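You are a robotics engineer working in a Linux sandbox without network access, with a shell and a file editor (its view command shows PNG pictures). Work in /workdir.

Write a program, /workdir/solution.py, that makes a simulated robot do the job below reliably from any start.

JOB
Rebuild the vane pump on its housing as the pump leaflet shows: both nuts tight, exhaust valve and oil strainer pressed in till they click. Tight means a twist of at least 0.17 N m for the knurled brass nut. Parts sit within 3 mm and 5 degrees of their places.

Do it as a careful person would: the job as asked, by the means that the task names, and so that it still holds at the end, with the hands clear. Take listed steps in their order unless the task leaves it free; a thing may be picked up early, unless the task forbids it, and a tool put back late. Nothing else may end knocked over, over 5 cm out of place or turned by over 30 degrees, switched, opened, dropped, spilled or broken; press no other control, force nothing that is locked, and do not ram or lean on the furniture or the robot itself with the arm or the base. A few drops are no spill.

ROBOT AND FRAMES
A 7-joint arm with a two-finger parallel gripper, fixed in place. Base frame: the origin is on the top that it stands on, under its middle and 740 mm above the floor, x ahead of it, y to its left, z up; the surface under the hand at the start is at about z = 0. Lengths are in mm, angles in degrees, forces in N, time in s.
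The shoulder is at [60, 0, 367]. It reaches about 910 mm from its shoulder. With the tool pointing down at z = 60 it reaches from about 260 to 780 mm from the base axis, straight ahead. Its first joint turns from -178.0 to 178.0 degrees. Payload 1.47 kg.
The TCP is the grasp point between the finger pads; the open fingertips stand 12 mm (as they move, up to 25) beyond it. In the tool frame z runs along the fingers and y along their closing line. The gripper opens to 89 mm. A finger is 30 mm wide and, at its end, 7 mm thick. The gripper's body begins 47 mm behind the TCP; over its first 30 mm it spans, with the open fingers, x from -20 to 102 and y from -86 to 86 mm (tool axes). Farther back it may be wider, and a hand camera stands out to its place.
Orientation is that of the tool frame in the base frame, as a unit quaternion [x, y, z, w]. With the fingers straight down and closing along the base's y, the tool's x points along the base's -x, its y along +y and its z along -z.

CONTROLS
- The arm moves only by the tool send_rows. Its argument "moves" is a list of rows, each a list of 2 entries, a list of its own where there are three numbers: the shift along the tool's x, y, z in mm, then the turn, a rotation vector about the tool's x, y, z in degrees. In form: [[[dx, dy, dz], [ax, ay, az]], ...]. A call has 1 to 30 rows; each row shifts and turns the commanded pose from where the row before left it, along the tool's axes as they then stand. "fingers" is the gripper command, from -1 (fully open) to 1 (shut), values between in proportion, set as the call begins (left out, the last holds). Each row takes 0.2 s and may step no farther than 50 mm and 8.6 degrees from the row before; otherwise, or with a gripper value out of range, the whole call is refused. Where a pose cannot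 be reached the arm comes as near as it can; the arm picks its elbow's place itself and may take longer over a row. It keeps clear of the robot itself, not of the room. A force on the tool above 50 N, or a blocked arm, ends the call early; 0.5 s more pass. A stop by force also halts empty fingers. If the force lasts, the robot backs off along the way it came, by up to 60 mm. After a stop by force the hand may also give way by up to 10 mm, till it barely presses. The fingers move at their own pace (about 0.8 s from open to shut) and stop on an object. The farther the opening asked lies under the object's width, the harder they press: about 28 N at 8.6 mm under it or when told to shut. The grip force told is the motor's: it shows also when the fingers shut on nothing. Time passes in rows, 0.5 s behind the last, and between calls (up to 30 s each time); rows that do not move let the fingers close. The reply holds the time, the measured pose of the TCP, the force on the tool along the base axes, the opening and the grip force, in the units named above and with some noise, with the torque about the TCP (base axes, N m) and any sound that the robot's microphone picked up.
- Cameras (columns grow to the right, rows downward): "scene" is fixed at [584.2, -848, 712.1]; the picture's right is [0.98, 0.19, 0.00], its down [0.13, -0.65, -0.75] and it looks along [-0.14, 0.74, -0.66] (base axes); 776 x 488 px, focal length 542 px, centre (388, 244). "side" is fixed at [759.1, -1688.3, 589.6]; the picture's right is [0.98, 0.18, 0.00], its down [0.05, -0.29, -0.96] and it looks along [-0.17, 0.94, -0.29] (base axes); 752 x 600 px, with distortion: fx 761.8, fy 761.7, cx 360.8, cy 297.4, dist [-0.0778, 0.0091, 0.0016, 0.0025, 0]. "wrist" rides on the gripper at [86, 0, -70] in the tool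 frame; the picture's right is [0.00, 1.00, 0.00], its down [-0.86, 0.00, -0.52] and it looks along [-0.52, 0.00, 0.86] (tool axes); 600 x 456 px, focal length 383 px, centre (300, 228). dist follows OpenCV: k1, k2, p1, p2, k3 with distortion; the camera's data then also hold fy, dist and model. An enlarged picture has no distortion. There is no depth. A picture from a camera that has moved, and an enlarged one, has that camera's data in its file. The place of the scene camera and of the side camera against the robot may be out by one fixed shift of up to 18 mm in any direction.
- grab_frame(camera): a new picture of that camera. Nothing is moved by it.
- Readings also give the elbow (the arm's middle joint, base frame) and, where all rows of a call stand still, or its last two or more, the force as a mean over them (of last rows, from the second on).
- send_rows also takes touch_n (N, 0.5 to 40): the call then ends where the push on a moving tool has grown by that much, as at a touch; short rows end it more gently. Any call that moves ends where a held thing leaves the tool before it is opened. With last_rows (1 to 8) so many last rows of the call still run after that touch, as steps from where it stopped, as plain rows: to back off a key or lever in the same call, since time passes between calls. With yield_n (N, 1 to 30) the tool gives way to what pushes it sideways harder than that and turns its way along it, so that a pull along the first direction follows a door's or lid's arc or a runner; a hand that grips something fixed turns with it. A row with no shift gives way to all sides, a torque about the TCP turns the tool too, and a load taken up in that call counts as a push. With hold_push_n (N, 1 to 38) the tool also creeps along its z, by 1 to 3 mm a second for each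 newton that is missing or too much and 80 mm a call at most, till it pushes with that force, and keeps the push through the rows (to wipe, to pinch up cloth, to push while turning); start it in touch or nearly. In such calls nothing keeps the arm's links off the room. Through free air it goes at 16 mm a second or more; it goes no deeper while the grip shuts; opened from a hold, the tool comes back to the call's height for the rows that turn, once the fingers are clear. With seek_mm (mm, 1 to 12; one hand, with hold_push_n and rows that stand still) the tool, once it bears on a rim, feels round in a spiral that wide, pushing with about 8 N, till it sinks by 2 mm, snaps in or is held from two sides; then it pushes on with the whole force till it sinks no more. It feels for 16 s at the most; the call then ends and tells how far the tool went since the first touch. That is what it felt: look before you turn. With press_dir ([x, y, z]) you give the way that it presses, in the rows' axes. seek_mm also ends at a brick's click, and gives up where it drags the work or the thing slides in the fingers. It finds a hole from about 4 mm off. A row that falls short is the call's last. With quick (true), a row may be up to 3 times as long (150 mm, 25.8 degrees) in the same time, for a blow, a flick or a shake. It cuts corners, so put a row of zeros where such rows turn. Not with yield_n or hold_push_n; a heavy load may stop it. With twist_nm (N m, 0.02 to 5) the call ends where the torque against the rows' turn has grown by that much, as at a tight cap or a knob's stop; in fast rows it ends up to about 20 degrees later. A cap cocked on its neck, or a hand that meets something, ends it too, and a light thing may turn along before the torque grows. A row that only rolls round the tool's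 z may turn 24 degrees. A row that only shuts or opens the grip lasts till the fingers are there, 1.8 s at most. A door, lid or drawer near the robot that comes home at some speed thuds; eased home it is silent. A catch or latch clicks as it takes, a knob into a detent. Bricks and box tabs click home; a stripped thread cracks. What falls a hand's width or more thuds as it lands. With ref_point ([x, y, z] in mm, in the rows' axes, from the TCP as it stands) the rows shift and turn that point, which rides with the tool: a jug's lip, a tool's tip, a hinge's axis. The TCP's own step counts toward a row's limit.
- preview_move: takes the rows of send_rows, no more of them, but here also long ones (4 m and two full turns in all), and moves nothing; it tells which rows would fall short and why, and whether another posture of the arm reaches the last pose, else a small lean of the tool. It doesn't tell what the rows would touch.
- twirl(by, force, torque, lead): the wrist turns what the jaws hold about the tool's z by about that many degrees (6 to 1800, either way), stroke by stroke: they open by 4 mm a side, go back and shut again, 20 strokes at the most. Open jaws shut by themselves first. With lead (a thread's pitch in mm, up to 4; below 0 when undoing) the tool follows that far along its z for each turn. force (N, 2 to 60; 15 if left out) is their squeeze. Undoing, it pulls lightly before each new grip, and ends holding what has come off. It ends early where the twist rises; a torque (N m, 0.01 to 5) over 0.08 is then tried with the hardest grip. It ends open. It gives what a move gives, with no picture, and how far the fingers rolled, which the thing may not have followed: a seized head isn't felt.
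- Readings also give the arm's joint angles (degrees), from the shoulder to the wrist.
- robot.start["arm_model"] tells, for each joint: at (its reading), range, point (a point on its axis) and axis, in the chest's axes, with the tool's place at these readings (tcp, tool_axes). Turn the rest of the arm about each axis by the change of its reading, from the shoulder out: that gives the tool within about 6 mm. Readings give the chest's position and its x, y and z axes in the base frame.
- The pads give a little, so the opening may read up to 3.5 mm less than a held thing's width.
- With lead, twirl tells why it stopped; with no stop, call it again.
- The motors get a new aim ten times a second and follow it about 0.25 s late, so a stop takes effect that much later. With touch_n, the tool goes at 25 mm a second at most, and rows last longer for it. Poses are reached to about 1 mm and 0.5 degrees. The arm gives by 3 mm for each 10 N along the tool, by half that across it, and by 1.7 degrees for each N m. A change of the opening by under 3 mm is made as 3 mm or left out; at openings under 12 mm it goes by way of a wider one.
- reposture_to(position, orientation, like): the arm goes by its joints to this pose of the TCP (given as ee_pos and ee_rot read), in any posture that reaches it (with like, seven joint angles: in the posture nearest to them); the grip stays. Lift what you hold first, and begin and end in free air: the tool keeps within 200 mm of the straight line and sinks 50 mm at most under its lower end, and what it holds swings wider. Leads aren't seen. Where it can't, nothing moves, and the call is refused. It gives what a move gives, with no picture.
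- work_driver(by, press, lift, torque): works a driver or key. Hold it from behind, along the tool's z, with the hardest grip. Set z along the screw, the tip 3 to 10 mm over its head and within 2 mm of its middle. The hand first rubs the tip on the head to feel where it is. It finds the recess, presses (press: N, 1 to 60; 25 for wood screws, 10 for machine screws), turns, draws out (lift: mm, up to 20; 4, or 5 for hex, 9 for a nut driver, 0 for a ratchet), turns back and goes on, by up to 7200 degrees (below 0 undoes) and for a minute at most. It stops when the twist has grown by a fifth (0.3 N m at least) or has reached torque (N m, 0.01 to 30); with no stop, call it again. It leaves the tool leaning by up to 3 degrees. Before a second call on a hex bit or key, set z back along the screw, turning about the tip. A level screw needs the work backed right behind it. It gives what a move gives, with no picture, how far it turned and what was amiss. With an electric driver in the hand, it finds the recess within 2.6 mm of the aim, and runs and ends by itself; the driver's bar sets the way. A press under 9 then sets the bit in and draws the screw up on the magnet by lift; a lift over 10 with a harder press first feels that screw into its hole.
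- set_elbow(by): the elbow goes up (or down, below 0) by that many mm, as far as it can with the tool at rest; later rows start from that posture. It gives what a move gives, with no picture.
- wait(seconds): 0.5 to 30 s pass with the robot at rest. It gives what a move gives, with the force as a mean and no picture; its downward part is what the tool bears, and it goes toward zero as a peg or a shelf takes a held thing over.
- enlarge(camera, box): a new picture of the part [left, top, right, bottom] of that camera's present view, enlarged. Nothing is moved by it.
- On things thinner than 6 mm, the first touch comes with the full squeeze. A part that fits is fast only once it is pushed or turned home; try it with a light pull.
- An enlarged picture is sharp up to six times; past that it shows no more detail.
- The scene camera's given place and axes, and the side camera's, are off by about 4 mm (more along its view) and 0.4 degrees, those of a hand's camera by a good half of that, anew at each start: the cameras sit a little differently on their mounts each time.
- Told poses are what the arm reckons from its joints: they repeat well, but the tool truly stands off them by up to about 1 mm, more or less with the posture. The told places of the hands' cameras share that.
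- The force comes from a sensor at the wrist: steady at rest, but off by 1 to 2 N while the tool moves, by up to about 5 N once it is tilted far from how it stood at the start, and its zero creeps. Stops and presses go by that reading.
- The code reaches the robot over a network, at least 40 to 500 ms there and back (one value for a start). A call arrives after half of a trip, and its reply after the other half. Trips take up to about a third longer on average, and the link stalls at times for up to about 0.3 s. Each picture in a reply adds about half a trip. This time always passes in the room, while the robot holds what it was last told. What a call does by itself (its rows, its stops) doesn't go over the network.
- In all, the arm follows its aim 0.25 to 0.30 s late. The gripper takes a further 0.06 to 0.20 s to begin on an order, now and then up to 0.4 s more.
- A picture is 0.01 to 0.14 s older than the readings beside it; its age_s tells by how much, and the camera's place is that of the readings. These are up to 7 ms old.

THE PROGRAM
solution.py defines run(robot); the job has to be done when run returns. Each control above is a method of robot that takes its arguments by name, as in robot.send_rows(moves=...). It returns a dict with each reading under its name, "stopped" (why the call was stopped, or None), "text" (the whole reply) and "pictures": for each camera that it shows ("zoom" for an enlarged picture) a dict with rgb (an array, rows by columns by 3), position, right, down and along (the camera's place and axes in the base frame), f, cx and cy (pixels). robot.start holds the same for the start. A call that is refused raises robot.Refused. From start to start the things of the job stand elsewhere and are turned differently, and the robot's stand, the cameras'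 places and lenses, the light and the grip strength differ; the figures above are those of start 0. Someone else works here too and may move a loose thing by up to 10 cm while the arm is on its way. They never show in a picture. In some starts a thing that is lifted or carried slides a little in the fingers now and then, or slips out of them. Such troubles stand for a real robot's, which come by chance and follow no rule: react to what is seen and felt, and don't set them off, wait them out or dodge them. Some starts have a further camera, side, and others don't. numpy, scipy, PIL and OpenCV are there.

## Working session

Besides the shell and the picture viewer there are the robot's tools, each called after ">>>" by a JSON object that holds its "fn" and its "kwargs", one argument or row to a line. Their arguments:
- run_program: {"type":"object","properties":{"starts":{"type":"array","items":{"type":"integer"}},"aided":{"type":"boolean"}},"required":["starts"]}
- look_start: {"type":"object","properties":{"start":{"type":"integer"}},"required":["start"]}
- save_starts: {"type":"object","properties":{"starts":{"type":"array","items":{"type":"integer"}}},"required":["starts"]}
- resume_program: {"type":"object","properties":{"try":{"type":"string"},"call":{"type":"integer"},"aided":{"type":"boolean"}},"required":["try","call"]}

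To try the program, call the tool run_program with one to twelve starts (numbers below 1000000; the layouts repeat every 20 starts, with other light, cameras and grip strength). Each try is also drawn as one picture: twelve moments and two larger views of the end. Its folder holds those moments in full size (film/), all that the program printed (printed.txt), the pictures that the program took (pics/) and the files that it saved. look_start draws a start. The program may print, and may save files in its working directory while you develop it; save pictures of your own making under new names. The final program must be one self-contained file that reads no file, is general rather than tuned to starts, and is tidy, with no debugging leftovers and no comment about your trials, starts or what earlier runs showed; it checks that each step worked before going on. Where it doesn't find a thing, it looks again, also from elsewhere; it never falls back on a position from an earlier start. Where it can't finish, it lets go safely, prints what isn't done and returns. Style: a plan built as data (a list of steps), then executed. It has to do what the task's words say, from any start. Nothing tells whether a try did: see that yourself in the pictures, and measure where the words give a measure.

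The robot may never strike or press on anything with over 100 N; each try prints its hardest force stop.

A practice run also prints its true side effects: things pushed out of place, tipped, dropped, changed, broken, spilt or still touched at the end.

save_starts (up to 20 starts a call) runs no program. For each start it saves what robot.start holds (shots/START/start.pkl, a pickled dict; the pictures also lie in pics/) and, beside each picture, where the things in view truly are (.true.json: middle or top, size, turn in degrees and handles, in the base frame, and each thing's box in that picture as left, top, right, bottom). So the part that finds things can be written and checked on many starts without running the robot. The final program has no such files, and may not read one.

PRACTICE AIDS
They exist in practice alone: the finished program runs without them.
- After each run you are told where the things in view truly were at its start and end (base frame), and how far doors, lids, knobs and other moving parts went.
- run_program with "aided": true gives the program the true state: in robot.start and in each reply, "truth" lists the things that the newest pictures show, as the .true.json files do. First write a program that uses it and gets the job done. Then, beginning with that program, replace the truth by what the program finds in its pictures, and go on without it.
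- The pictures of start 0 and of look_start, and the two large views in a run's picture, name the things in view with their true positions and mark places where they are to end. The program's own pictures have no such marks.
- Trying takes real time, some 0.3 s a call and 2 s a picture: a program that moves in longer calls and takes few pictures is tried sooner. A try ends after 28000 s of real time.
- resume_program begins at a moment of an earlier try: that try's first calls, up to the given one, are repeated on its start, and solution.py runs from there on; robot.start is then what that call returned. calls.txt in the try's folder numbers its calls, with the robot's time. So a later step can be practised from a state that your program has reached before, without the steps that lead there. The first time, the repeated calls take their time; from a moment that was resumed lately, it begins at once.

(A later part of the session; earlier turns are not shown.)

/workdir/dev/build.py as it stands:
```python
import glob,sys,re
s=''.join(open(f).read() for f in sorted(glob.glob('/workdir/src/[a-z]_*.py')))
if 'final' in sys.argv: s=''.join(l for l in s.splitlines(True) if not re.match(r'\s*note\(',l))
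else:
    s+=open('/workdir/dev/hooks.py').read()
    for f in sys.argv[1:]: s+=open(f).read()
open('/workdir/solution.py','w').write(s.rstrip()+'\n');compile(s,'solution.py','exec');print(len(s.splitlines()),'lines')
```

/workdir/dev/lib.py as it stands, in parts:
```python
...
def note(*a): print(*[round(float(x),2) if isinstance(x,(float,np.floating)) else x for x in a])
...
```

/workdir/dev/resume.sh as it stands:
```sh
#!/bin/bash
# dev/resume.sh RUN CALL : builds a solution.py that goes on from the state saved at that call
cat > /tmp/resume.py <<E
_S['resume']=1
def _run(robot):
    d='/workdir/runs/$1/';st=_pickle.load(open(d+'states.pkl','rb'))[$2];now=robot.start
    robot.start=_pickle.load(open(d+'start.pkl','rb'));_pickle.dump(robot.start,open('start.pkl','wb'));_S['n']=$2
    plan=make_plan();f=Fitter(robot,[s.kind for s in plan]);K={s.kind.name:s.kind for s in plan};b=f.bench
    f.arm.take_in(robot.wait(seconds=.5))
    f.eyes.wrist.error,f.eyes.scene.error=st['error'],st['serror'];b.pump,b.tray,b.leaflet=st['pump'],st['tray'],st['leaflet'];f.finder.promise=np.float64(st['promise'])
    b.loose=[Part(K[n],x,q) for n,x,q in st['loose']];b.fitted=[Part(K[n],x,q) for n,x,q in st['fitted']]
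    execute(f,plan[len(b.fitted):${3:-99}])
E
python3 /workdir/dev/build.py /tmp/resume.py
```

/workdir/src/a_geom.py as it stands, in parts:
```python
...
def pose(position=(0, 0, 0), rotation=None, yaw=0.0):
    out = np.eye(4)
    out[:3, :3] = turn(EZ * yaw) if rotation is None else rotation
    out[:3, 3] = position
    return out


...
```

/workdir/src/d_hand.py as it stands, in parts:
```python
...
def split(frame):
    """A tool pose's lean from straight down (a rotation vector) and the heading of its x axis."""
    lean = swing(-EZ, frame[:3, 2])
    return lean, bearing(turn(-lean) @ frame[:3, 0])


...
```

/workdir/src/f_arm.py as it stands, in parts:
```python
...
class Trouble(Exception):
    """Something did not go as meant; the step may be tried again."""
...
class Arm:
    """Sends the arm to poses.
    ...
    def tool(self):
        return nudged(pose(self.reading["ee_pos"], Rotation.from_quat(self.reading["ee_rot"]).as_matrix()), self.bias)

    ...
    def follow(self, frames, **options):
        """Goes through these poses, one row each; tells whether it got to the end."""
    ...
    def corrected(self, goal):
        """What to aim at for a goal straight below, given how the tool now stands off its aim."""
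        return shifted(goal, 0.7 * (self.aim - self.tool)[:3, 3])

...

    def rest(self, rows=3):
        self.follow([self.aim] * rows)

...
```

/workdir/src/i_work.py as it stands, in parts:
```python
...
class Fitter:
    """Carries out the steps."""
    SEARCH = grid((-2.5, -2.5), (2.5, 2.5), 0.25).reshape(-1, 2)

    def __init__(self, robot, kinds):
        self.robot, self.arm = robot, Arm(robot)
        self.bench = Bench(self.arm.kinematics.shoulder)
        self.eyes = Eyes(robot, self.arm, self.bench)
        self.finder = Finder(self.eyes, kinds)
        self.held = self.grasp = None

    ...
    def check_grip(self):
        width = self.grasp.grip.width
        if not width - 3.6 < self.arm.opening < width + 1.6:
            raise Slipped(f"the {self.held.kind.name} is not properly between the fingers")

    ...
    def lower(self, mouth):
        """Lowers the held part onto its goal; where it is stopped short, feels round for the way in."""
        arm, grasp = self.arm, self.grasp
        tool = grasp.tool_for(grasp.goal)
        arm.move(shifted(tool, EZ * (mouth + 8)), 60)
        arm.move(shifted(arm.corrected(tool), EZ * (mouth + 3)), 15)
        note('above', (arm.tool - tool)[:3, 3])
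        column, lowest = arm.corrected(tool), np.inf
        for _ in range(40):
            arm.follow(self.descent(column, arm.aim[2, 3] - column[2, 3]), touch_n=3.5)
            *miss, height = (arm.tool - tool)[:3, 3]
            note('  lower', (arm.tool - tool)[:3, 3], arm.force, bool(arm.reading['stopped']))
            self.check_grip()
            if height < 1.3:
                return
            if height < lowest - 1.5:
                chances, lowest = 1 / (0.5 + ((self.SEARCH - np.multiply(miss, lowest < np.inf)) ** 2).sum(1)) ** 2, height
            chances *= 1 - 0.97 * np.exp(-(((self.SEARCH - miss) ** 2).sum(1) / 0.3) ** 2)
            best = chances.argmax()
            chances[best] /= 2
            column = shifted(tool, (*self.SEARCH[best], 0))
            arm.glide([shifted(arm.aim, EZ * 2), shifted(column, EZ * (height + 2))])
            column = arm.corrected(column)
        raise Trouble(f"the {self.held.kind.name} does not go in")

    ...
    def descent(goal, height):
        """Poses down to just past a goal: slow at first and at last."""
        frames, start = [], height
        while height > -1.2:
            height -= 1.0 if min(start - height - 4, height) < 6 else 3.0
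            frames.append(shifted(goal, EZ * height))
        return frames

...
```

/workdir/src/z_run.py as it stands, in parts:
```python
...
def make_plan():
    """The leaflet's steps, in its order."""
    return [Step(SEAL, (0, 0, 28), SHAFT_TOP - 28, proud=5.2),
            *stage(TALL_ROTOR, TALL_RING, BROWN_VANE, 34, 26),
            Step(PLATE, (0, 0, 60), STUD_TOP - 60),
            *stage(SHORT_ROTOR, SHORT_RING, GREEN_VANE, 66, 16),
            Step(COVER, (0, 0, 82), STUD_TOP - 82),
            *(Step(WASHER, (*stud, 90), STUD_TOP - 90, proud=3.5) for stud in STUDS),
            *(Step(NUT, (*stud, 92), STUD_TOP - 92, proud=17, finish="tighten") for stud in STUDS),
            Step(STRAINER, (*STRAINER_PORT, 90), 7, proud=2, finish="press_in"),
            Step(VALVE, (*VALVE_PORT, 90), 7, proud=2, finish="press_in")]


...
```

```bash
cd /workdir; for r in 0 1; do sed -n '/===== shaft/,$p' runs/009_start$r/log.txt | cut -c1-150 | head -34; tail -1 runs/009_start$r/log.txt; done; ls -la --time-style=full-iso runs/009_start*/start.pkl runs/009_start*/film.png; sed -n '52,62p' runs/009_start0/rcalls.txt | cut -c1-250
```

```text
[48 111s] ===== shaft seal
[48 111s] grasps 60 29 [20, 21, 21, 21, 21, 21]
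[51 122s] grasp shaft seal 24.9 [ 0.    0.   22.29] pick (array([ 0., -0.,  0.]), -30.000000000001226) place (array([ 0., -0.,  0.]), -15.309173957626
[52 122s] hover [ 442.64 -196.97   22.86] 0.99
[56 130s] gripped 24.3 23.2 [-0.19 -0.24  0.39] err [-0.13  0.37  0.01]
[60 136s] held [-0.02  0.18 -0.24] [ 0.08 -0.24  0.  ] 0.97
[62 140s] above [ 0.09  0.13 58.69]
[63 143s]   lower [ 0.29  0.13 50.99] [-0.2 -0.1  0.4] True
[65 146s]   lower [ 0.49 -0.57 51.19] [-0.1 -0.2  0.6] True
[67 150s]   lower [ 0.09 -0.17 51.09] [ 0.  -0.2  0.5] True
[69 158s]   lower [-0.51  0.13 -0.71] [-0.3  0.   0.5] True
[72 162s] inspect [ 0.25 -0.14 28.01] [ 0.  0. -0.] 0.51 1.0
[72 162s] ===== tall rotor
[72 162s] grasps 12 37 [4, 4, 5, 5, 7, 7]
[75 170s] grasp tall rotor 54 [ 0.    0.   13.97] pick (array([ 0., -0.,  0.]), 57.517151872891) place (array([ 0., -0.,  0.]), -45.309173957626356)
[76 170s] hover [299.72 170.62  12.92] 1.0
[80 178s] gripped 53.6 25.2 [-0.61  0.06  1.16] err [ 0.12 -0.33  0.33]
[84 185s] held [-0.16  0.19 -0.43] [ 0.02 -0.61 -0.23] 0.95
[86 190s] above [-0.14 -0.32 58.71]
[87 193s]   lower [-0.04  0.28 50.51] [-0.8  0.1 -2.3] True
[89 196s]   lower [ 0.26 -0.02 50.11] [-0.4  0.4 -2.8] True
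[91 202s]   lower [-0.64 -0.12 32.21] [-0.2  0.5 -3.3] True
[93 206s]   lower [-1.14 -0.22 27.01] [ 0.5  0.3 -3.4] True
[95 210s]   lower [-1.04  0.28 24.81] [ 1.7  0.3 -3.1] True
[97 213s]   lower [-1.04 -0.22 26.11] [ 1.9  2.5 -4.4] True
[99 219s]   lower [-0.94 -0.22  4.11] [ 0.   0.3 -3.2] True
[101 222s]   lower [-1.24 -0.12  4.31] [ 0.   0.  -3.3] True
[103 226s]   lower [-0.94 -0.02  3.91] [-0.2  0.1 -3.1] True
[105 230s]   lower [-0.74 -0.22  3.91] [-0.5  0.7 -3. ] True
[107 232s]   lower [-1.04 -0.22  5.41] [ 0.1  3.3 -2.8] True
[109 236s]   lower [-0.94 -0.12  6.31] [ 0.2  0.6 -3.4] True
[111 239s]   lower [-1.04 -0.32  8.01] [ 0.7  2.9 -3.8] True
[113 242s]   lower [-1.24 -0.32  9.11] [-0.1  3.1 -2.6] True
[115 245s]   lower [-0.84 -0.52  9.71] [-0.1  0.5 -3.6] True
[166 331s] real 307 cpu 40 pics 19
[61 138s] ===== shaft seal
[61 138s] grasps 60 31 [20, 21, 21, 21, 21, 21]
[64 151s] grasp shaft seal 24.9 [ 0.    0.   22.29] pick (array([ 0., -0.,  0.]), -29.99999999999787) place (array([ 0., -0.,  0.]), -14.9091096628783
[65 151s] hover [ 496.05 -216.96   22.87] 0.99
[69 158s] gripped 24.5 23.8 [-0.1  -0.08  0.13] err [ 0.05 -0.5  -0.08]
[72 163s] straighten [-42.2   1.4  30.1 147.5  -1.5  31.3   4. ] 1.5
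[73 164s]    -> [-42.2   1.4  30.1 147.5  -1.5  31.3   4. ] [-0.33 -0.62  0.01]
[74 164s] held [-0.11  0.03 -0.26] [-0.05 -0.43 -0.  ] 0.98
[76 167s] above [ 0.55 -0.39 58.87]
[77 170s]   lower [ 0.45  0.41 50.97] [-0.2  0.1  0.1] True
[79 177s]   lower [-0.05  0.21  1.07] [-0.6  0.   0.3] True
[82 181s] inspect [ 0.24 -0.01 28.  ] [ 0.  0. -0.] 0.5 1.0
[82 181s] ===== tall rotor
[82 181s] grasps 12 192 [74, 105, 91, 108, 113, 110]
[85 190s] straighten [-32.1  -0.2  43.3 170.6 -17.1  32.7  -7.2] 1.41
[86 191s]    -> [-32.1  -0.2  43.3 170.6 -17.   32.7  -7.2] [-0.06  0.36 -0.25]
[86 191s] grasp tall rotor 54 [ 0.    0.   13.97] pick (array([-13.68,  19.72,   0.  ]), 34.74908589086331) place (array([-17.  ,  16.94,   0.  ]), 45
[87 191s] hover [218.07   6.17  12.91] 0.84
[91 198s] gripped 53.6 24.9 [-0.49  0.62  0.79] err [-0.35 -0.44 -0.51]
[94 204s] straighten [-37.5  13.7  35.8 131.1 -29.5  59.  -25.9] 5.73
[95 206s]    -> [  0.4  11.   -2.7 132.  -20.9  55.7 -32.6] [-0.27  0.16 -0.2 ]
[96 206s] held [-0.73  0.11 -0.59] [ 0.03 -0.57  0.07] 0.89
[98 209s] above [ 0.26  0.27 57.71]
[99 212s]   lower [ 0.16 -0.13 50.41] [-0.3  0.5 -2.8] True
[101 214s]   lower [-0.54 -0.23 50.41] [ 0.1  0.1 -3.1] True
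[103 217s]   lower [-0.14  0.47 50.31] [ 0.1  0.3 -3. ] True
[105 220s]   lower [ 0.06  0.57 50.41] [-0.1  0.2 -3.1] True
[107 223s]   lower [-0.44 -1.23 50.11] [-0.4  0.3 -3.4] True
[109 226s]   lower [ 0.76  0.57 50.41] [-0.4  0.4 -2.7] True
[111 229s]   lower [ 0.16 -0.33 50.41] [-0.5  0.4 -3.1] True
[113 232s]   lower [ 0.36 -0.53 50.61] [-0.3  0.8 -3.2] True
[115 235s]   lower [-0.64  0.07 50.31] [ 0.4  0.  -3.1] True
[117 238s]   lower [ 0.56  0.07 50.21] [-0.2  0.6 -3. ] True
[119 241s]   lower [-0.44  0.17 50.21] [ 0.8  0.2 -3.3] True
[178 329s] real 312 cpu 56 pics 22
-rw-r--r-- 1 agent agent 1457099 1970-01-01 00:00:00.000000000 +0000 runs/009_start0/film.png
-rw-r--r-- 1 agent agent 3315750 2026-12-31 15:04:57.495585745 +0000 runs/009_start0/start.pkl
-rw-r--r-- 1 agent agent 1444118 1970-01-01 00:00:00.000000000 +0000 runs/009_start1/film.png
-rw-r--r-- 1 agent agent 3315756 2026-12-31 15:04:57.494766717 +0000 runs/009_start1/start.pkl
52 enlarge {'camera': 'wrist', 'box': [220, 172, 374, 289]} 
53 send_rows {'rows': 5, 'sum': [0.6, 0.2, 35.3, 0.1, -0.1, 0.1]} [441.6, -197.3, 55.7] [-0.2, -0.2, 0.4] [0.03, -0.04, -0.01] 35.3 0.1 [-21.9, 26.5, -4.5, 136.0, 6.7, 17.8, -2.1] 
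54 send_rows {'touch_n': 4, 'rows': 4, 'sum': [0.1, -0.7, 8.9, -0.0, 0.0, -0.1]} [442.1, -196.0, 46.9] [-0.1, -0.4, 0.4] [0.05, -0.03, 0.0] 35.3 0.0 [-22.1, 28.1, -4.1, 135.7, 6.9, 16.6, -2.2] 
55 send_rows {'rows': 2, 'sum': [0.0, 0.0, 0.0, 0.0, 0.0, 0.0]} [442.1, -196.2, 46.9] [-0.1, -0.3, 0.4] [0.04, -0.03, 0.0] 35.3 0.1 [-22.1, 28.1, -4.1, 135.7, 6.9, 16.6, -2.2] 
56 send_rows {'fingers': 0.6647919010123735, 'rows': 4, 'sum': [0.0, 0.0, 0.0, 0.0, 0.0, 0.0]} [442.1, -196.2, 46.9] [-0.2, -0.2, 0.4] [0.03, -0.05, -0.01] 24.3 23.2 [-22.2, 28.1, -4.0, 135.7, 6.8, 16.6, -2.6] 
57 send_rows {'rows': 8, 'sum': [0.0, 0.0, -45.0, 0.0, 0.0, 0.0]} [441.9, -196.1, 91.8] [-0.3, -0.1, 0.2] [0.01, -0.05, -0.01] 24.3 23.1 [-20.8, 20.2, -5.8, 137.1, 5.2, 23.1, -1.3] 
58 preview_move {'rows': 13, 'sum': [-123.8, -75.5, 31.7, -0.0, 0.0, -14.6]} every row is in reach
59 send_rows {'rows': 11, 'sum': [-123.8, -75.5, -67.8, -0.0, 0.0, -14.6]} [359.3, -77.3, 159.6] [-0.2, -0.1, 0.2] [0.03, -0.04, 0.0] 24.3 23.0 [-12.7, -11.1, -1.9, 161.2, -0.7, 29.9, 1.2] 
60 enlarge {'camera': 'wrist', 'box': [216, 238, 384, 365]} 
61 send_rows {'rows': 5, 'sum': [0.0, -0.3, 35.9, -0.1, 0.2, -0.0]} [359.8, -77.6, 124.1] [-0.2, -0.2, 0.4] [0.04, -0.04, 0.0] 24.3 22.7 [-12.5, -2.9, -2.1, 161.7, -0.2, 21.1, 0.9] 
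62 send_rows {'rows': 4, 'sum': [0.3, -0.4, 5.1, -0.0, 0.0, 0.0]} [360.5, -77.1, 118.8] [-0.3, -0.2, 0.4] [0.03, -0.04, -0.01] 24.3 22.8 [-12.4, -1.5, -2.0, 161.6, -0.1, 19.9, 0.9] 
```

```bash
cd /workdir && grep lower runs/009_start1/log.txt | tail -n +14 | cut -c1-90 | head -30; sed -i 's/SHAFT_TOP - 28, proud=5.2)/SHAFT_TOP - 28, proud=5.2, finish="press_flush")/' src/z_run.py
cat > solution.py <<'EOF'
import numpy as np, time
from scipy.spatial.transform import Rotation as R
def run(robot):
    S=[[0,0,0],[0,0,0]]
    def show(r,t):
        skip=('time_s','ee_','wrist_force','moment','opening','grasp_force','joint','elbow','chest','mean force')
        print(t,r['time_s'],r['ee_pos'],r['wrist_force'],r['moment'],r['opening'],[l for l in r['text'].split('\n') if not l.startswith(skip)]);return r
    r=show(robot.start,'start');d=R.from_quat(r['ee_rot']).inv().apply([0,0,-1]);ex=R.from_quat(r['ee_rot']).inv().apply([1,0,0]);ey=R.from_quat(r['ee_rot']).inv().apply([0,1,0])
    z0=r['ee_pos'][2]
    for k,(off,f) in enumerate((((0,0),6),((1,0),6),((0,-1),3),((-1,1),10))):
        robot.send_rows(moves=[[(ex*off[0]+ey*off[1]).tolist(),[0,0,0]],S,S])
        r=show(robot.send_rows(moves=[[d.tolist(),[0,0,0]]]*14,touch_n=3),'touch')
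        t=time.time()
        r=show(robot.send_rows(moves=[S]*3,hold_push_n=f,seek_mm=3,press_dir=d.tolist()),'seek');print(round(time.time()-t))
        h=z0-r['ee_pos'][2]
        r=show(robot.send_rows(moves=[[(-d*h/12).tolist(),[0,0,0]]]*12+[S]),'up')
EOF
```

```text
[121 244s]   lower [ 0.46 -0.23 50.31] [-0.2  0.5 -3.2] True
[123 247s]   lower [-0.14  0.27 50.51] [ 0.4  0.5 -2.7] True
[125 250s]   lower [-0.54  0.37 50.31] [ 0.9 -0.3 -3. ] True
[127 252s]   lower [ 0.96  0.17 50.41] [-0.5  0.9 -3.5] True
[129 255s]   lower [ 0.76  1.27 50.01] [ 0.5  0.3 -3.1] True
[131 258s]   lower [-0.44  0.37 50.61] [ 0.8 -0.3 -3.1] True
[133 265s]   lower [-0.74 -1.03  5.41] [-0.3  0.4 -3.4] True
[135 268s]   lower [-0.64 -0.53  5.51] [ 0.  -0.2 -2.9] True
[137 270s]   lower [-1.34 -0.93  5.41] [ 0.5  0.3 -3.2] True
[139 274s]   lower [-0.84 -1.23  4.41] [-0.1  0.4 -3.5] True
[141 276s]   lower [-0.24 -1.23  5.01] [-3.   1.3 -3.4] True
[143 279s]   lower [-0.74 -1.63  4.21] [-0.7  1.  -3.9] True
[145 282s]   lower [-0.24 -0.83  4.31] [-0.5  0.5 -3.7] True
[147 285s]   lower [-0.64 -0.53  4.01] [ 0.   0.  -3.6] True
[149 288s]   lower [-1.04 -0.93  5.01] [ 1.6  0.1 -4.1] True
[151 290s]   lower [-1.34 -1.13  7.41] [ 3.7  1.9 -5. ] True
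[153 293s]   lower [-1.34 -0.83  8.11] [ 3.6  0.2 -4.5] True
[155 296s]   lower [-1.34 -0.83  9.01] [ 3.7 -1.3 -4.7] True
[157 299s]   lower [-1.24 -1.13 10.41] [ 3.6  0.9 -4.6] True
[159 302s]   lower [-1.14 -1.33  8.21] [ 0.5  1.6 -3.3] True
[161 304s]   lower [-0.84 -1.53  9.21] [-1.   3.9 -4.8] True
[163 308s]   lower [-0.44 -1.03  6.51] [-1.   0.9 -3.8] True
[165 310s]   lower [-0.54 -0.63  6.71] [-2.6 -1.3 -3.1] True
[167 313s]   lower [-0.24 -1.13  7.21] [-2.6  0.8 -4.2] True
[169 315s]   lower [-0.74 -1.33  9.01] [-1.7  2.4 -3.7] True
[171 318s]   lower [-0.34 -1.03 10.41] [-3.6  1.2 -2.3] True
[173 320s]   lower [-0.54 -1.23 11.41] [-0.9  1.3 -3.6] True
[175 323s]   lower [-1.14 -1.53 10.91] [ 1.3  1.3 -3.5] True
[177 327s]   lower [-0.34 -1.33  5.21] [-2.2  1.7 -4.2] True
    self.lower(step.mouth - step.proud)
```

>>> {"fn": "resume_program", "kwargs": {
  "try": "009_start1",
  "call": 98
}}

```text
start 1: the program ran to its end; ended at 283 s after 16 calls; force stops 0; side effects: vp tall rotor is still touched; picture: runs/010_start1/film.png
truly, at the start (base frame, mm): orange shaft seal middle [496.0, -218.0, 23.0], turned -49.0 degrees; tall slotted rotor middle [219.0, 7.0, 13.0], turned -55.0 degrees; tall stator ring middle [259.0, -169.0, 13.0], turned -60.0 degrees; tall brown vane middle [531.0, -168.0, 25.0], turned 41.0 degrees; tall brown vane middle [557.0, -199.0, 25.0], turned 41.0 degrees; short slotted rotor middle [156.0, 216.0, 8.0], turned 20.0 degrees; short stator ring middle [365.0, 153.0, 8.0], turned -69.0 degrees; short green vane middle [414.0, -135.0, 16.0], turned -130.0 degrees; short green vane middle [487.0, -322.0, 8.0], turned -111.0 degrees; flat middle plate middle [727.0, -216.0, 15.0], turned -62.0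 degrees; black end cover middle [628.0, -90.0, 11.0], turned -48.0 degrees; small steel washer middle [542.0, -271.0, 21.0], turned -49.0 degrees; small steel washer middle [581.0, -316.0, 21.0], turned -49.0 degrees; knurled brass nut middle [508.0, -23.0, 8.0], turned 0.0 degrees; knurled brass nut middle [484.0, 88.0, 8.0], turned -176.0 degrees; red exhaust valve middle [444.0, -434.0, 9.0], turned -152.0 degrees
truly, at the end (base frame, mm): orange shaft seal middle [432.0, -77.0, 32.0], turned -34.0 degrees; tall slotted rotor middle [432.0, -78.0, 94.0], turned -45.0 degrees; tall stator ring middle [259.0, -169.0, 13.0], turned -60.0 degrees; tall brown vane middle [531.0, -168.0, 25.0], turned 41.0 degrees; tall brown vane middle [557.0, -199.0, 25.0], turned 41.0 degrees; short slotted rotor middle [156.0, 216.0, 8.0], turned 20.0 degrees; short stator ring middle [365.0, 153.0, 8.0], turned -69.0 degrees; short green vane middle [414.0, -135.0, 16.0], turned -130.0 degrees; short green vane middle [487.0, -322.0, 8.0], turned -111.0 degrees; flat middle plate middle [727.0, -216.0, 15.0], turned -62.0 degrees; black end cover middle [628.0, -90.0, 11.0], turned -48.0 degrees; small steel washer middle [542.0, -271.0, 21.0], turned -49.0 degrees; small steel washer middle [581.0, -316.0, 21.0], turned -49.0 degrees; knurled brass nut middle [508.0, -23.0, 8.0], turned 0.0 degrees; knurled brass nut middle [484.0, 88.0, 8.0], turned -176.0 degrees; red exhaust valve middle [444.0, -434.0, 9.0], turned -152.0 degrees
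start 211.2 [434.3, -73.7, 118.8] [-0.1, 0.5, -3.2] [-0.04, -0.05, 0.02] 53.6 ["stopped in row 10: the force on the tool changed by as much as was asked; the commanded pose now lies on the row's line, as far along as the tool got"]
touch 213.5 [435.0, -74.0, 118.8] [-0.5, 0.5, -2.9] [-0.03, -0.08, 0.03] 53.6 ["stopped in row 3: the force on the tool changed by as much as was asked; the commanded pose now lies on the row's line, as far along as the tool got"]
seek 222.1 [433.4, -75.3, 73.9] [-0.7, 1.0, -2.3] [-0.02, -0.11, 0.05] 53.6 ['the tool went since the first touch: [-1.8, -1.3, -44.7]', 'stopped in row 3: it sank and bears again, or is held from two sides; the commanded pose is now the measured one']
10
up 225.4 [433.6, -76.0, 118.3] [-0.4, 0.5, -3.7] [-0.07, -0.06, 0.04] 53.6 []
touch 227.7 [433.9, -75.9, 118.6] [-0.8, 1.2, -2.7] [-0.01, -0.05, 0.03] 53.6 ["stopped in row 3: the force on the tool changed by as much as was asked; the commanded pose now lies on the row's line, as far along as the tool got"]
seek 237.3 [433.9, -74.9, 73.6] [-0.2, 0.8, -2.6] [-0.02, -0.06, 0.03] 53.6 ['the tool went since the first touch: [-0.1, 1.1, -44.8]', 'stopped in row 3: it sank and bears again, or is held from two sides; the commanded pose is now the measured one']
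12
up 240.4 [433.9, -74.7, 119.4] [-0.2, 0.6, -3.8] [-0.08, -0.04, 0.03] 53.6 []
touch 242.8 [434.1, -75.3, 118.9] [-0.6, 0.9, -3.5] [-0.04, -0.04, 0.03] 53.6 ["stopped in row 3: the force on the tool changed by as much as was asked; the commanded pose now lies on the row's line, as far along as the tool got"]
seek 253.0 [433.9, -75.1, 73.6] [-1.1, 0.9, -0.2] [-0.03, -0.02, 0.04] 53.6 ['the tool went since the first touch: [-0.3, 0.1, -44.8]']
11
up 256.1 [433.6, -74.1, 118.2] [-0.3, 0.3, -3.6] [-0.06, -0.05, 0.02] 53.6 []
touch 258.7 [433.4, -74.1, 115.6] [0.6, -0.5, -4.0] [-0.07, -0.06, 0.02] 53.6 ["stopped in row 4: the force on the tool changed by as much as was asked; the commanded pose now lies on the row's line, as far along as the tool got"]
seek 279.7 [434.2, -75.0, 69.3] [-5.3, 3.8, 3.7] [-0.15, 0.01, -0.01] 53.6 ['the tool went since the first touch: [0.7, -0.7, -4.5]']
51
up 282.9 [434.4, -75.4, 115.7] [-4.4, 2.7, -5.2] [-0.01, 0.07, 0.01] 53.6 []
```

```bash
cd /workdir && cp src/i_work.py dev/i_work_pecks.py && python3 - <<'EOF'
s=open('/workdir/src/i_work.py').read()
a=s.index("        column, lowest = ");b=s.index("        raise Trouble(f\"the {self.held.kind.name} does not go in")
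s=s[:a]+'''        arm.follow(self.descent(arm.corrected(tool), mouth + 3), touch_n=3.5)
        for width in (2.5, 2.5, 4, None):
            note('  lower', (arm.tool - tool)[:3, 3], arm.force, bool(arm.reading['stopped']))
            self.check_grip()
            if arm.tool[2, 3] - tool[2, 3] < 1.3:
                return
            if width:
                arm.seek(width, 6)
'''+s[b:]
a=s.index("    SEARCH =");b=s.index("\n",a)
s=s[:a]+s[b+1:]
open('/workdir/src/i_work.py','w').write(s)
s=open('/workdir/src/f_arm.py').read()
s=s.replace('''    def rest(self''','''    def seek(self, width, force):
        """Feels round in a spiral, pushing down, and follows the held part as far as it sinks."""
        self.follow([self.aim] * 3, hold_push_n=force, seek_mm=width, press_dir=(-self.aim[2, :3]).tolist())

    def rest(self''')
open('/workdir/src/f_arm.py','w').write(s)
EOF
python3 dev/build.py; sed -n '96,100p' runs/009_start1/calls.txt; sed -n '96,100p' runs/009_start1/rcalls.txt | cut -c1-120
```

```text
1800 lines
96 207.6 s send_rows
97 208.9 s send_rows
98 211.5 s send_rows
99 212.9 s send_rows
100 214.4 s send_rows
96 enlarge {'camera': 'wrist', 'box': [142, 178, 458, 418]} 
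97 send_rows {'rows': 6, 'sum': [15.0, 0.0, 32.7, 0.1, 0.8, -0.2]} [434.7, -74.0, 130.4] [-0.4, 0.3, -3.5] [-0.03, -0.07
98 send_rows {'rows': 4, 'sum': [2.1, -0.1, 4.4, -0.2, -0.1, -0.0]} [435.0, -73.5, 125.3] [-0.3, 0.3, -3.4] [-0.03, -0.0
99 send_rows {'touch_n': 3.5, 'rows': 30, 'sum': [22.8, 0.0, 53.3, -0.1, -0.1, -0.0]} [434.9, -73.9, 118.0] [-0.3, 0.5, 
100 send_rows {'rows': 4, 'sum': [-0.8, -0.6, -1.8, 0.1, -0.1, 0.1]} [434.9, -73.3, 119.8] [-0.3, 0.3, -3.5] [-0.02, -0.
```

>>> {"fn": "run_program", "kwargs": {
  "starts": [0,2],
  "aided": true
}}

```text
start 0: the program crashed; ended at 975 s after 410 calls; force stops 0; side effects: vp exhaust is still touched; picture: runs/011_start0/film.png
truly, at the start (base frame, mm): orange shaft seal middle [443.0, -197.0, 23.0], turned -50.0 degrees; tall slotted rotor middle [300.0, 172.0, 13.0], turned -122.0 degrees; tall stator ring middle [220.0, 25.0, 13.0], turned 148.0 degrees; tall brown vane middle [478.0, -148.0, 25.0], turned 40.0 degrees; tall brown vane middle [504.0, -179.0, 25.0], turned 40.0 degrees; short slotted rotor middle [330.0, 316.0, 8.0], turned 71.0 degrees; short stator ring middle [370.0, 63.0, 8.0], turned -129.0 degrees; short green vane middle [491.0, -58.0, 8.0], turned -149.0 degrees; short green vane middle [384.0, -281.0, 8.0], turned 27.0 degrees; flat middle plate middle [712.0, -230.0, 15.0], turned -19.0 degrees; black end cover middle [576.0, -99.0, 11.0], turned -44.0 degrees; small steel washer middle [488.0, -251.0, 21.0], turned -50.0 degrees; small steel washer middle [526.0, -297.0, 21.0], turned -50.0 degrees; knurled brass nut middle [297.0, -210.0, 8.0], turned -155.0 degrees; knurled brass nut middle [259.0, -119.0, 8.0], turned 91.0 degrees; red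 exhaust valve middle [587.0, -446.0, 9.0], turned -155.0 degrees
truly, at the end (base frame, mm): orange shaft seal middle [361.0, -78.0, 31.0], turned -35.0 degrees; tall slotted rotor middle [361.0, -77.0, 47.0], turned 135.0 degrees; tall stator ring middle [364.0, -76.0, 47.0], turned -45.0 degrees; tall brown vane middle [347.0, -63.0, 47.0], turned -48.0 degrees; tall brown vane middle [375.0, -92.0, 47.0], turned -45.0 degrees; short slotted rotor middle [361.0, -77.0, 74.0], turned -45.0 degrees; short stator ring middle [364.0, -76.0, 74.0], turned -45.0 degrees; short green vane middle [347.0, -64.0, 74.0], turned 135.0 degrees; short green vane middle [376.0, -92.0, 74.0], turned -46.0 degrees; flat middle plate middle [363.0, -75.0, 63.0], turned -45.0 degrees; black end cover middle [364.0, -75.0, 93.0], turned -45.0 degrees; small steel washer middle [386.0, -124.0, 91.0], turned -40.0 degrees; small steel washer middle [316.0, -52.0, 91.0], turned -31.0 degrees; knurled brass nut middle [386.0, -123.0, 105.0], turned 81.0 degrees; knurled brass nut middle [76.0, -88.0, 12.0], turned 22.0 degrees; red exhaust valve middle [365.0, -42.0, 102.0], turned -116.0 degrees
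Traceback (most recent call last):
  File "solution.py", line 1798, in run
    try: _run(_Spy(robot))
         ~~~~^^^^^^^^^^^^^
  File "solution.py", line 1757, in run
    execute(fitter, plan)
    ~~~~~~~^^^^^^^^^^^^^^
  File "solution.py", line 1749, in execute
    fitter.attempt(step, fitter.bench.pump[:3, 3])
    ~~~~~~~~~~~~~~^^^^^^^^^^^^^^^^^^^^^^^^^^^^^^^^
  File "solution.py", line 1714, in attempt
    self.lower(step.mouth - step.proud)
    ~~~~~~~~~~^^^^^^^^^^^^^^^^^^^^^^^^^
  File "solution.py", line 1581, in lower
    raise Trouble(f"the {self.held.kind.name} does not go in")
<run_path>.Trouble: the exhaust valve does not go in

start 2: the program crashed; ended at 238 s after 127 calls; force stops 0; side effects: none; picture: runs/011_start2/film.png
truly, at the start (base frame, mm): orange shaft seal middle [570.0, 192.0, 23.0], turned -3.0 degrees; tall slotted rotor middle [323.0, 130.0, 13.0], turned 101.0 degrees; tall stator ring middle [258.0, 229.0, 13.0], turned -12.0 degrees; tall brown vane middle [558.0, 251.0, 25.0], turned 87.0 degrees; tall brown vane middle [598.0, 249.0, 25.0], turned 87.0 degrees; short slotted rotor middle [63.0, 382.0, 8.0], turned -87.0 degrees; short stator ring middle [235.0, 346.0, 8.0], turned 10.0 degrees; short green vane middle [837.0, 198.0, 8.0], turned 145.0 degrees; short green vane middle [480.0, 146.0, 8.0], turned -135.0 degrees; flat middle plate middle [720.0, 406.0, 15.0], turned -5.0 degrees; black end cover middle [572.0, 368.0, 11.0], turned 12.0 degrees; small steel washer middle [640.0, 189.0, 21.0], turned -3.0 degrees; small steel washer middle [700.0, 186.0, 21.0], turned -3.0 degrees; knurled brass nut middle [132.0, 245.0, 8.0], turned 172.0 degrees; knurled brass nut middle [123.0,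 383.0, 8.0], turned 96.0 degrees; red exhaust valve middle [438.0, 71.0, 8.0], turned -98.0 degrees
truly, at the end (base frame, mm): orange shaft seal middle [411.0, 250.0, 31.0], turned 13.0 degrees; tall slotted rotor middle [410.0, 250.0, 47.0], turned 180.0 degrees; tall stator ring middle [411.0, 254.0, 47.0], turned 0.0 degrees; tall brown vane middle [390.0, 250.0, 47.0], turned 0.0 degrees; tall brown vane middle [431.0, 249.0, 47.0], turned -1.0 degrees; short slotted rotor middle [63.0, 382.0, 8.0], turned -87.0 degrees; short stator ring middle [235.0, 346.0, 8.0], turned 10.0 degrees; short green vane middle [837.0, 198.0, 8.0], turned 145.0 degrees; short green vane middle [480.0, 146.0, 8.0], turned -135.0 degrees; flat middle plate middle [720.0, 406.0, 15.0], turned -5.0 degrees; black end cover middle [572.0, 368.0, 11.0], turned 12.0 degrees; small steel washer middle [640.0, 189.0, 21.0], turned -3.0 degrees; small steel washer middle [700.0, 186.0, 21.0], turned -3.0 degrees; knurled brass nut middle [132.0, 245.0, 8.0], turned 172.0 degrees; knurled brass nut middle [123.0, 383.0, 8.0], turned 96.0 degrees; red exhaust valve middle [438.0, 71.0, 8.0], turned -98.0 degrees
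Traceback (most recent call last):
  File "solution.py", line 1798, in run
    try: _run(_Spy(robot))
         ~~~~^^^^^^^^^^^^^
  File "solution.py", line 1757, in run
    execute(fitter, plan)
    ~~~~~~~^^^^^^^^^^^^^^
  File "solution.py", line 1749, in execute
    fitter.attempt(step, fitter.bench.pump[:3, 3])
    ~~~~~~~~~~~~~~^^^^^^^^^^^^^^^^^^^^^^^^^^^^^^^^
  File "solution.py", line 1710, in attempt
    self.restage(part)
    ~~~~~~~~~~~~^^^^^^
  File "solution.py", line 1636, in restage
    raise NoWay(f"the hand cannot get at the {kind.name}")
<run_path>.NoWay: the hand cannot get at the middle plate
```

```bash
cd /workdir; cat > dev/show.sh <<'EOF'
#!/bin/bash
# dev/show.sh RUN FROM-pattern [lines] : compact log
sed -n "/${2:-.}/,\$p" /workdir/runs/$1/log.txt | sed -E 's/array\(//g; s/np.float64//g; s/([0-9]\.[0-9]{2})[0-9]+/\1/g; s/ +/ /g; s/; the commanded pose.*//' | grep -v -e '\] straighten' -e '\] ->' | cut -c1-${W:-170} | head -${3:-100}
EOF
chmod +x dev/show.sh; dev/show.sh 011_start0 '===== shaft' 400 | grep -v -e above -e 'grasps' -e gripped | head -150; tail -1 runs/011_start0/log.txt
```

```text
[37 84s] ===== shaft seal
[40 98s] grasp shaft seal 24.9 [ 0. 0. 22.29] pick ([ 0., -0., 0.]), -29.99) place ([ 0., -0., 0.]), -15.24)
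[41 98s] hover [ 442.4 -196.91 22.86] 1.0
[49 112s] held [-0.3 0.16 -0.39] [ 0.11 -0.5 0.01] 0.99
[52 119s] lower [ 0.99 -0.31 51.01] [-0.3 0.1 0.6] True
[53 129s] > send_rows the tool went since the first touch: [-2.0, 0.0, -7.3] | stopped in row 3: it sank and bears again, or is held from two sides
[53 129s] lower [-1.01 -0.41 43.41] [-0.8 1.03 5.9 ] True
[54 136s] > send_rows the tool went since the first touch: [0.0, 0.6, -45.5] | stopped in row 3: it sank and bears again, or is held from two sides
[54 136s] lower [-1.01 -0.01 -1.79] [-0.24 0.02 2.19] True
[58 146s] press 20 33.54 [-0.1 -0.4 1.3]
[60 148s] inspect [-0.26 -0.35 28.19] [0. 0. 0.] 0.97 1.0
[60 148s] ===== tall rotor
[63 156s] grasp tall rotor 54 [ 0. 0. 13.97] pick ([ 0., -0., 0.]), 57.56) place ([ 0., -0., 0.]), -45.24)
[64 156s] hover [299.8 170.28 12.93] 0.91
[72 171s] held [-0.03 0.22 -0.45] [ 0.08 -0.5 -0.32] 0.93
[75 178s] lower [-0.1 0.51 49.99] [-0.5 0. -2.5] True
[76 189s] > send_rows the tool went since the first touch: [-1.6, 0.2, -50.3] | stopped in row 3: it sank and bears again, or is held from two sides
[76 189s] lower [-1.8 0.81 -0.31] [-0.8 0.48 0.16] True
[79 192s] inspect [-0.47 -0.6 34.26] [ 0. 0. -0.27] 0.83 0.92
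[79 192s] ===== tall ring
[80 192s] > grab_frame taken
[80 192s] restage 0 0 [ 270. -348.1 0. ]
[83 202s] grasp tall ring 13 [-0. 0. 10.94] pick ([ 0.67, 15.99, -0. ]), -2.41) place ([12.26, 10.28, -0. ]), -49.99)
[84 202s] hover [219.06 24.29 13.05] 0.68
[92 222s] held [-0.21 -0.07 -0.77] [-0.34 -0.13 1.98] 0.81
[94 228s] set down [0.73 0.3 1.12] [ 0.1 0.2 -4.7] True
[99 235s] saw tall ring [ 271.99 -348.12 13. ] 0 0.94
[102 244s] grasp tall ring 81.6 [0. 0. 5.87] pick ([ 0., -0., 0.]), 79.88) place ([ 0., -0., 0.]), -65.24)
[103 244s] hover [ 271.56 -349.34 13.06] 0.67
[111 261s] held [-0.04 0.13 -0.56] [-0.14 -0.53 -0.18] 0.71
[114 270s] lower [-0.24 0.15 48.82] [ 0.2 0. -4.7] True
[115 280s] > send_rows the tool went since the first touch: [-1.0, -0.7, -0.7] | stopped in row 3: it sank and bears again, or is held from two sides
[115 280s] lower [-1.24 -0.45 -0.68] [-1.03 0.13 -1.5 ] True
[118 284s] inspect [ 0.55 -0.31 34.51] [ 0. 0. -0.02] 0.86 1.0
[118 284s] ===== brown vane
[122 295s] grasp brown vane 5 [ 8. 0. 22.32] pick ([-4.96, 6.28, 0. ]), 38.27) place ([ 5.71, 5.61, -0. ]), -45.51)
[123 295s] hover [ 478.16 -149.24 24.65] 0.86
[131 311s] held [ 0.59 0.14 -0.02] [-0.07 0.09 0.67] 0.84
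[134 320s] lower [-0.53 0.21 -1.57] [ 0. -0.1 0.2] False
[137 325s] inspect [-20.94 -0.29 34.02] [ 0. 0. -0.46] 0.8 0.4
[137 325s] ===== brown vane
[139 331s] grasp brown vane 5 [-11. 0. 21.9] pick ([ 5. , -6.25, 0. ]), 38.67) place ([-5.71, -5.61, 0. ]), -45.51)
[140 331s] hover [ 503.54 -180.05 24.65] 0.86
[148 346s] held [-0.74 -0. -0.08] [-0. -0.27 0.01] 0.35
[151 353s] lower [ 0.46 0.39 15.43] [0.4 0.3 0.7] True
[152 361s] > send_rows the tool went since the first touch: [-1.0, 2.3, 0.1] | stopped in row 3: it sank and bears again, or is held from two sides
[152 361s] lower [-0.74 2.19 -2.17] [-1.32 0.79 5.69] True
[155 366s] inspect [19.88 -0.39 34.03] [ 0. 0. -0.2] 0.94 1.0
[155 366s] ===== middle plate
[158 378s] grasp middle plate 81.6 [-12. 0. 12.32] pick ([ 0.03, -8. , 0. ]), 0.24) place ([-3.41, -7.24, 0. ]), -25.24)
[159 378s] hover [ 711.79 -230.94 15.03] 0.82
[167 393s] held [-0.06 0.08 -0.7 ] [ 0.12 -0.53 -0.04] 0.77
[170 399s] lower [-0.09 0.04 50.42] [ 0. -0.1 -2.2] True
[171 407s] > send_rows the tool went since the first touch: [-1.4, 0.4, -24.7] | stopped in row 3: it sank and bears again, or is held from two sides
[171 407s] lower [-1.39 0.54 -0.68] [-0.4 0.2 0.58] True
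[174 411s] inspect [-0.92 -0.49 60.32] [0. 0. 0.1] 0.89 1.0
[174 411s] ===== short rotor
[178 423s] grasp short rotor 54 [ 0. 0. 13.97] pick ([ 0., -0., 0.]), 70.98) place ([ 0., -0., 0.]), -45.24)
[179 423s] hover [329.93 315. 7.93] 0.94
[187 439s] held [-0.04 0.12 -0.35] [ 0.01 -0.46 -0.01] 0.9
[190 447s] lower [-0.43 0.41 18.63] [-0.1 0.1 -1.7] True
[191 451s] > send_rows the tool went since the first touch: [-1.4, 0.1, -18.4] | stopped in row 3: it sank and bears again, or is held from two sides
[191 451s] lower [-1.53 0.81 -0.17] [-0.79 0.27 1.91] True
[194 455s] inspect [-1.15 -0.29 66.21] [ 0. 0. -0.51] 0.8 1.0
[194 455s] ===== short ring
[197 464s] grasp short ring 81.6 [0. 0. 5.87] pick ([ 0., -0., 0.]), -129.40) place ([ 0., -0., 0.]), -45.24)
[198 464s] hover [370.52 63.48 8.04] 0.52
[206 479s] held [-0.31 0.25 -0.9 ] [ 0.04 -0.78 0.25] 0.68
[209 485s] lower [-0.42 0.36 42.45] [-0.3 0.1 -2.5] True
[210 492s] > send_rows the tool went since the first touch: [-1.1, 0.6, -16.4] | stopped in row 3: it sank and bears again, or is held from two sides
[210 492s] lower [-1.32 0.26 -0.25] [-0.94 0.72 -0.28] True
[213 496s] inspect [-0.2 -0.23 66.55] [ 0. 0. -0.26] 0.89 1.0
[213 496s] ===== green vane
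[216 506s] grasp green vane 5 [ 8. 0. 22.27] pick ([-3.83, 7.03, 0. ]), 28.56) place ([ 5.73, 5.58, -0. ]), -45.74)
[217 506s] hover [490.68 -58.78 7.65] 1.0
[225 521s] held [-1.02 0.18 -0.19] [-0.06 -0.14 0.87] 0.74
[228 528s] lower [ 0.02 -0.38 -1.15] [-0.1 0. 1. ] False
[231 533s] inspect [-20.02 -0.06 65.96] [0. 0. 1.29] 0.77 1.0
[231 533s] ===== green vane
[234 541s] grasp green vane 5 [-11. 0. 21.85] pick ([ 3.77, -7.05, 0. ]), 28.14) place ([-5.73, -5.58, 0. ]), -45.74)
[235 541s] hover [ 383.45 -281.51 7.65] 0.77
[243 556s] held [-0.31 -0. -0.07] [ 0. -0.04 -0.04] 0.2
[246 564s] lower [ 0.58 -0.66 -1.86] [ 0. -0.3 0.9] False
[249 568s] inspect [20.38 -0.61 65.88] [ 0. 0. -1.31] 0.83 0.82
[249 568s] ===== end cover
[253 577s] grasp end cover 25 [ 0. 0. 17.39] pick ([ 0., -0., 0.]), -13.96) place ([ 0., -0., 0.]), -15.24)
[254 577s] hover [575.46 -99.59 11.03] 0.58
[262 592s] held [ 0.37 0.2 -0.83] [-0.09 -0.08 -0.03] 0.9
[265 601s] lower [-0.09 -0.13 0.66] [ 0. -0.3 -2.3] True
[268 605s] inspect [ 0.44 -0.04 82.52] [ 0. 0. -0.06] 0.93 1.0
[268 605s] ===== washer
[271 613s] grasp washer 18 [ 0. 0. 22.3] pick ([ 0., -0., 0.]), -29.99) place ([ 0., -0., 0.]), -15.24)
[272 613s] hover [ 525.62 -297.11 21.01] 1.0
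[280 628s] held [-0.31 0.16 -0.14] [-0.01 -0.34 0. ] 0.99
[283 634s] lower [ 0.01 -0.85 16.47] [ 0.1 -0.2 1.1] True
[284 641s] > send_rows the tool went since the first touch: [-2.0, 0.3, -19.3] | stopped in row 3: it sank and bears again, or is held from two sides
[284 641s] lower [-1.39 -0.65 -2.93] [ 0.1 -0.23 4.88] True
[287 645s] inspect [-49.49 -14.54 90.04] [ 0. 0. -0.] 0.94 1.0
[287 645s] ===== washer
[289 651s] grasp washer 18 [ 0. 0. 22.3] pick ([ 0., -0., 0.]), -29.99) place ([ 0., -0., 0.]), -15.24)
[290 651s] hover [ 487.23 -250.81 21.01] 0.98
[298 665s] held [-0.08 0.18 -0.18] [ 0. -0.64 0. ] 1.0
[301 671s] lower [ 0.31 -0.07 16.22] [-0.1 -0.2 1.6] True
[302 676s] > send_rows the tool went since the first touch: [-1.8, 0.9, -19.0] | stopped in row 3: it sank and bears again, or is held from two sides
[302 676s] lower [-0.99 0.53 -2.78] [-0.72 -0.36 4.53] True
[305 680s] inspect [ 49.57 -13.66 90.09] [ 0. 0. -0.] 1.0 1.0
[305 680s] ===== knurled nut
[308 688s] grasp knurled nut 25 [ 0. 0. 19.89] pick ([ 6.93, 4. , -0. ]), -60.00) place ([ 2.1 , 7.72, -0. ]), -15.24)
[309 688s] hover [ 258.33 -118.39 7.51] 0.76
[317 702s] held [-0.58 0.24 -0.25] [ 0.08 -0.6 -0.1 ] 0.95
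[320 708s] lower [ 0.11 -0.22 0.84] [ 0.4 -0.1 0.8] True
[321 729s] > twirl heard: thud | fingers rolled: 160.0 | strokes: 2 | stopped: the grip shut on nothing
[321 729s] twirl 108.08 [ -3.2 -11. -9.5 164.1 -2.5 34. -14.8] 0.0 [0.06, 0.04, -0.03] {'stopped': 'the grip shut on nothing', 'time_s': 729.0, 'ee_pos': [318.2, -53.1, 1
[324 734s] inspect [-49.91 -14.45 92.01] [0. 0. 0.] 0.13 0.0
[324 734s] ===== knurled nut
[326 741s] grasp knurled nut 25 [ 0. 0. 19.89] pick ([ 0., -0., 0.]), -45.00) place ([ 0., -0., 0.]), -15.24)
[327 741s] hover [ 296.35 -209.7 7.51] 0.76
[335 754s] held [-0.64 0.19 -0.3 ] [ 0.03 -0.55 0.01] 0.96
[338 760s] lower [0.24 0.36 0.74] [ 0.4 -0.3 1.1] True
[339 782s] > twirl fingers rolled: 160.0 | strokes: 2 | stopped: the grip shut on nothing
[339 782s] twirl 107.2 [ -8.8 0.2 -11.7 154.2 -0.3 25.1 -25.2] 0.0 [0.07, 0.04, -0.03] {'stopped': 'the grip shut on nothing', 'time_s': 781.6, 'ee_pos': [387.2, -122.7, 
[342 786s] inspect [ 50.83 -12.83 91.91] [ 0. 0. -0.] 0.25 0.89
[342 786s] ===== oil strainer
[345 796s] grasp oil strainer 18 [-11. 0. 16.] pick ([-60.98, 19.42, 0. ]), -107.66) place ([ 0.13, 26. , -0. ]), -0.29)
[346 796s] hover [ 479.92 -471.14 8.98] 0.5
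[354 815s] held [-0.35 0.01 -0.04] [ 0.02 -0.09 -0.08] 0.36
[357 822s] lower [-0.26 -0.52 -1.65] [ 0.5 -0.3 0.8] False
[365 836s] press 10 121.6 [ 0.2 -0.4 0.7]
[366 839s] press 20 121.6 [ 0.3 -0.4 0.8]
[367 844s] press 36 122.4 [ 0.7 -0.3 2.1]
[370 849s] inspect [21.97 24.44 90.05] [ 0. 0. -0.06] 0.61 0.07
[370 849s] ===== exhaust valve
[371 849s] > grab_frame taken
[371 849s] restage 2 1 [ 444. -366.1 0. ]
[374 858s] grasp exhaust valve 19.6 [-8. 0. 19.48] pick ([ 29.92, -56.58, 0. ]), 27.87) place ([-0.19, -0.23, 0. ]), -40.00)
[375 858s] hover [ 587.15 -446.8 8.65] 0.93
[384 876s] held [-0.69 0.07 -0.11] [-0.04 0.89 0.41] 0.78
[386 882s] set down [-0.38 0.14 0.87] [ 0.5 -0.4 1. ] True
[391 890s] saw exhaust valve [ 442.79 -369.49 10.26] 1 0.87
[395 900s] grasp exhaust valve 12 [ 0. 0. 18.92] pick ([-12.92, -37.86, 0. ]), -18.84) place ([ 2.3 , -0.01, 0. ]), -90.29)
[396 900s] hover [ 442.19 -369.24 10.26] 0.87
[404 917s] held [-0.23 0.1 0.06] [ 0. -0.05 -0. ] 0.71
[407 923s] lower [ 0.86 -0.19 4.84] [ 0.4 -0.5 0.8] True
[408 941s] > send_rows the tool went since the first touch: [-0.6, 1.4, -1.6]
[408 941s] lower [0.46 1.21 3.04] [-0.4 -1.2 6.84] False
[409 958s] > send_rows the tool went since the first touch: [-0.9, 0.3, -0.6]
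[409 958s] lower [-0.44 1.81 2.44] [-1.14 -0.23 6.69] False
[410 975s] > send_rows the tool went since the first touch: [1.3, 3.8, 0.3]
[410 975s] lower [0.96 5.51 2.74] [ 0.24 -0.52 6.59] False
[410 975s] Traceback (most recent call last):
[410 975s] real 1751 cpu 65 pics 68
```

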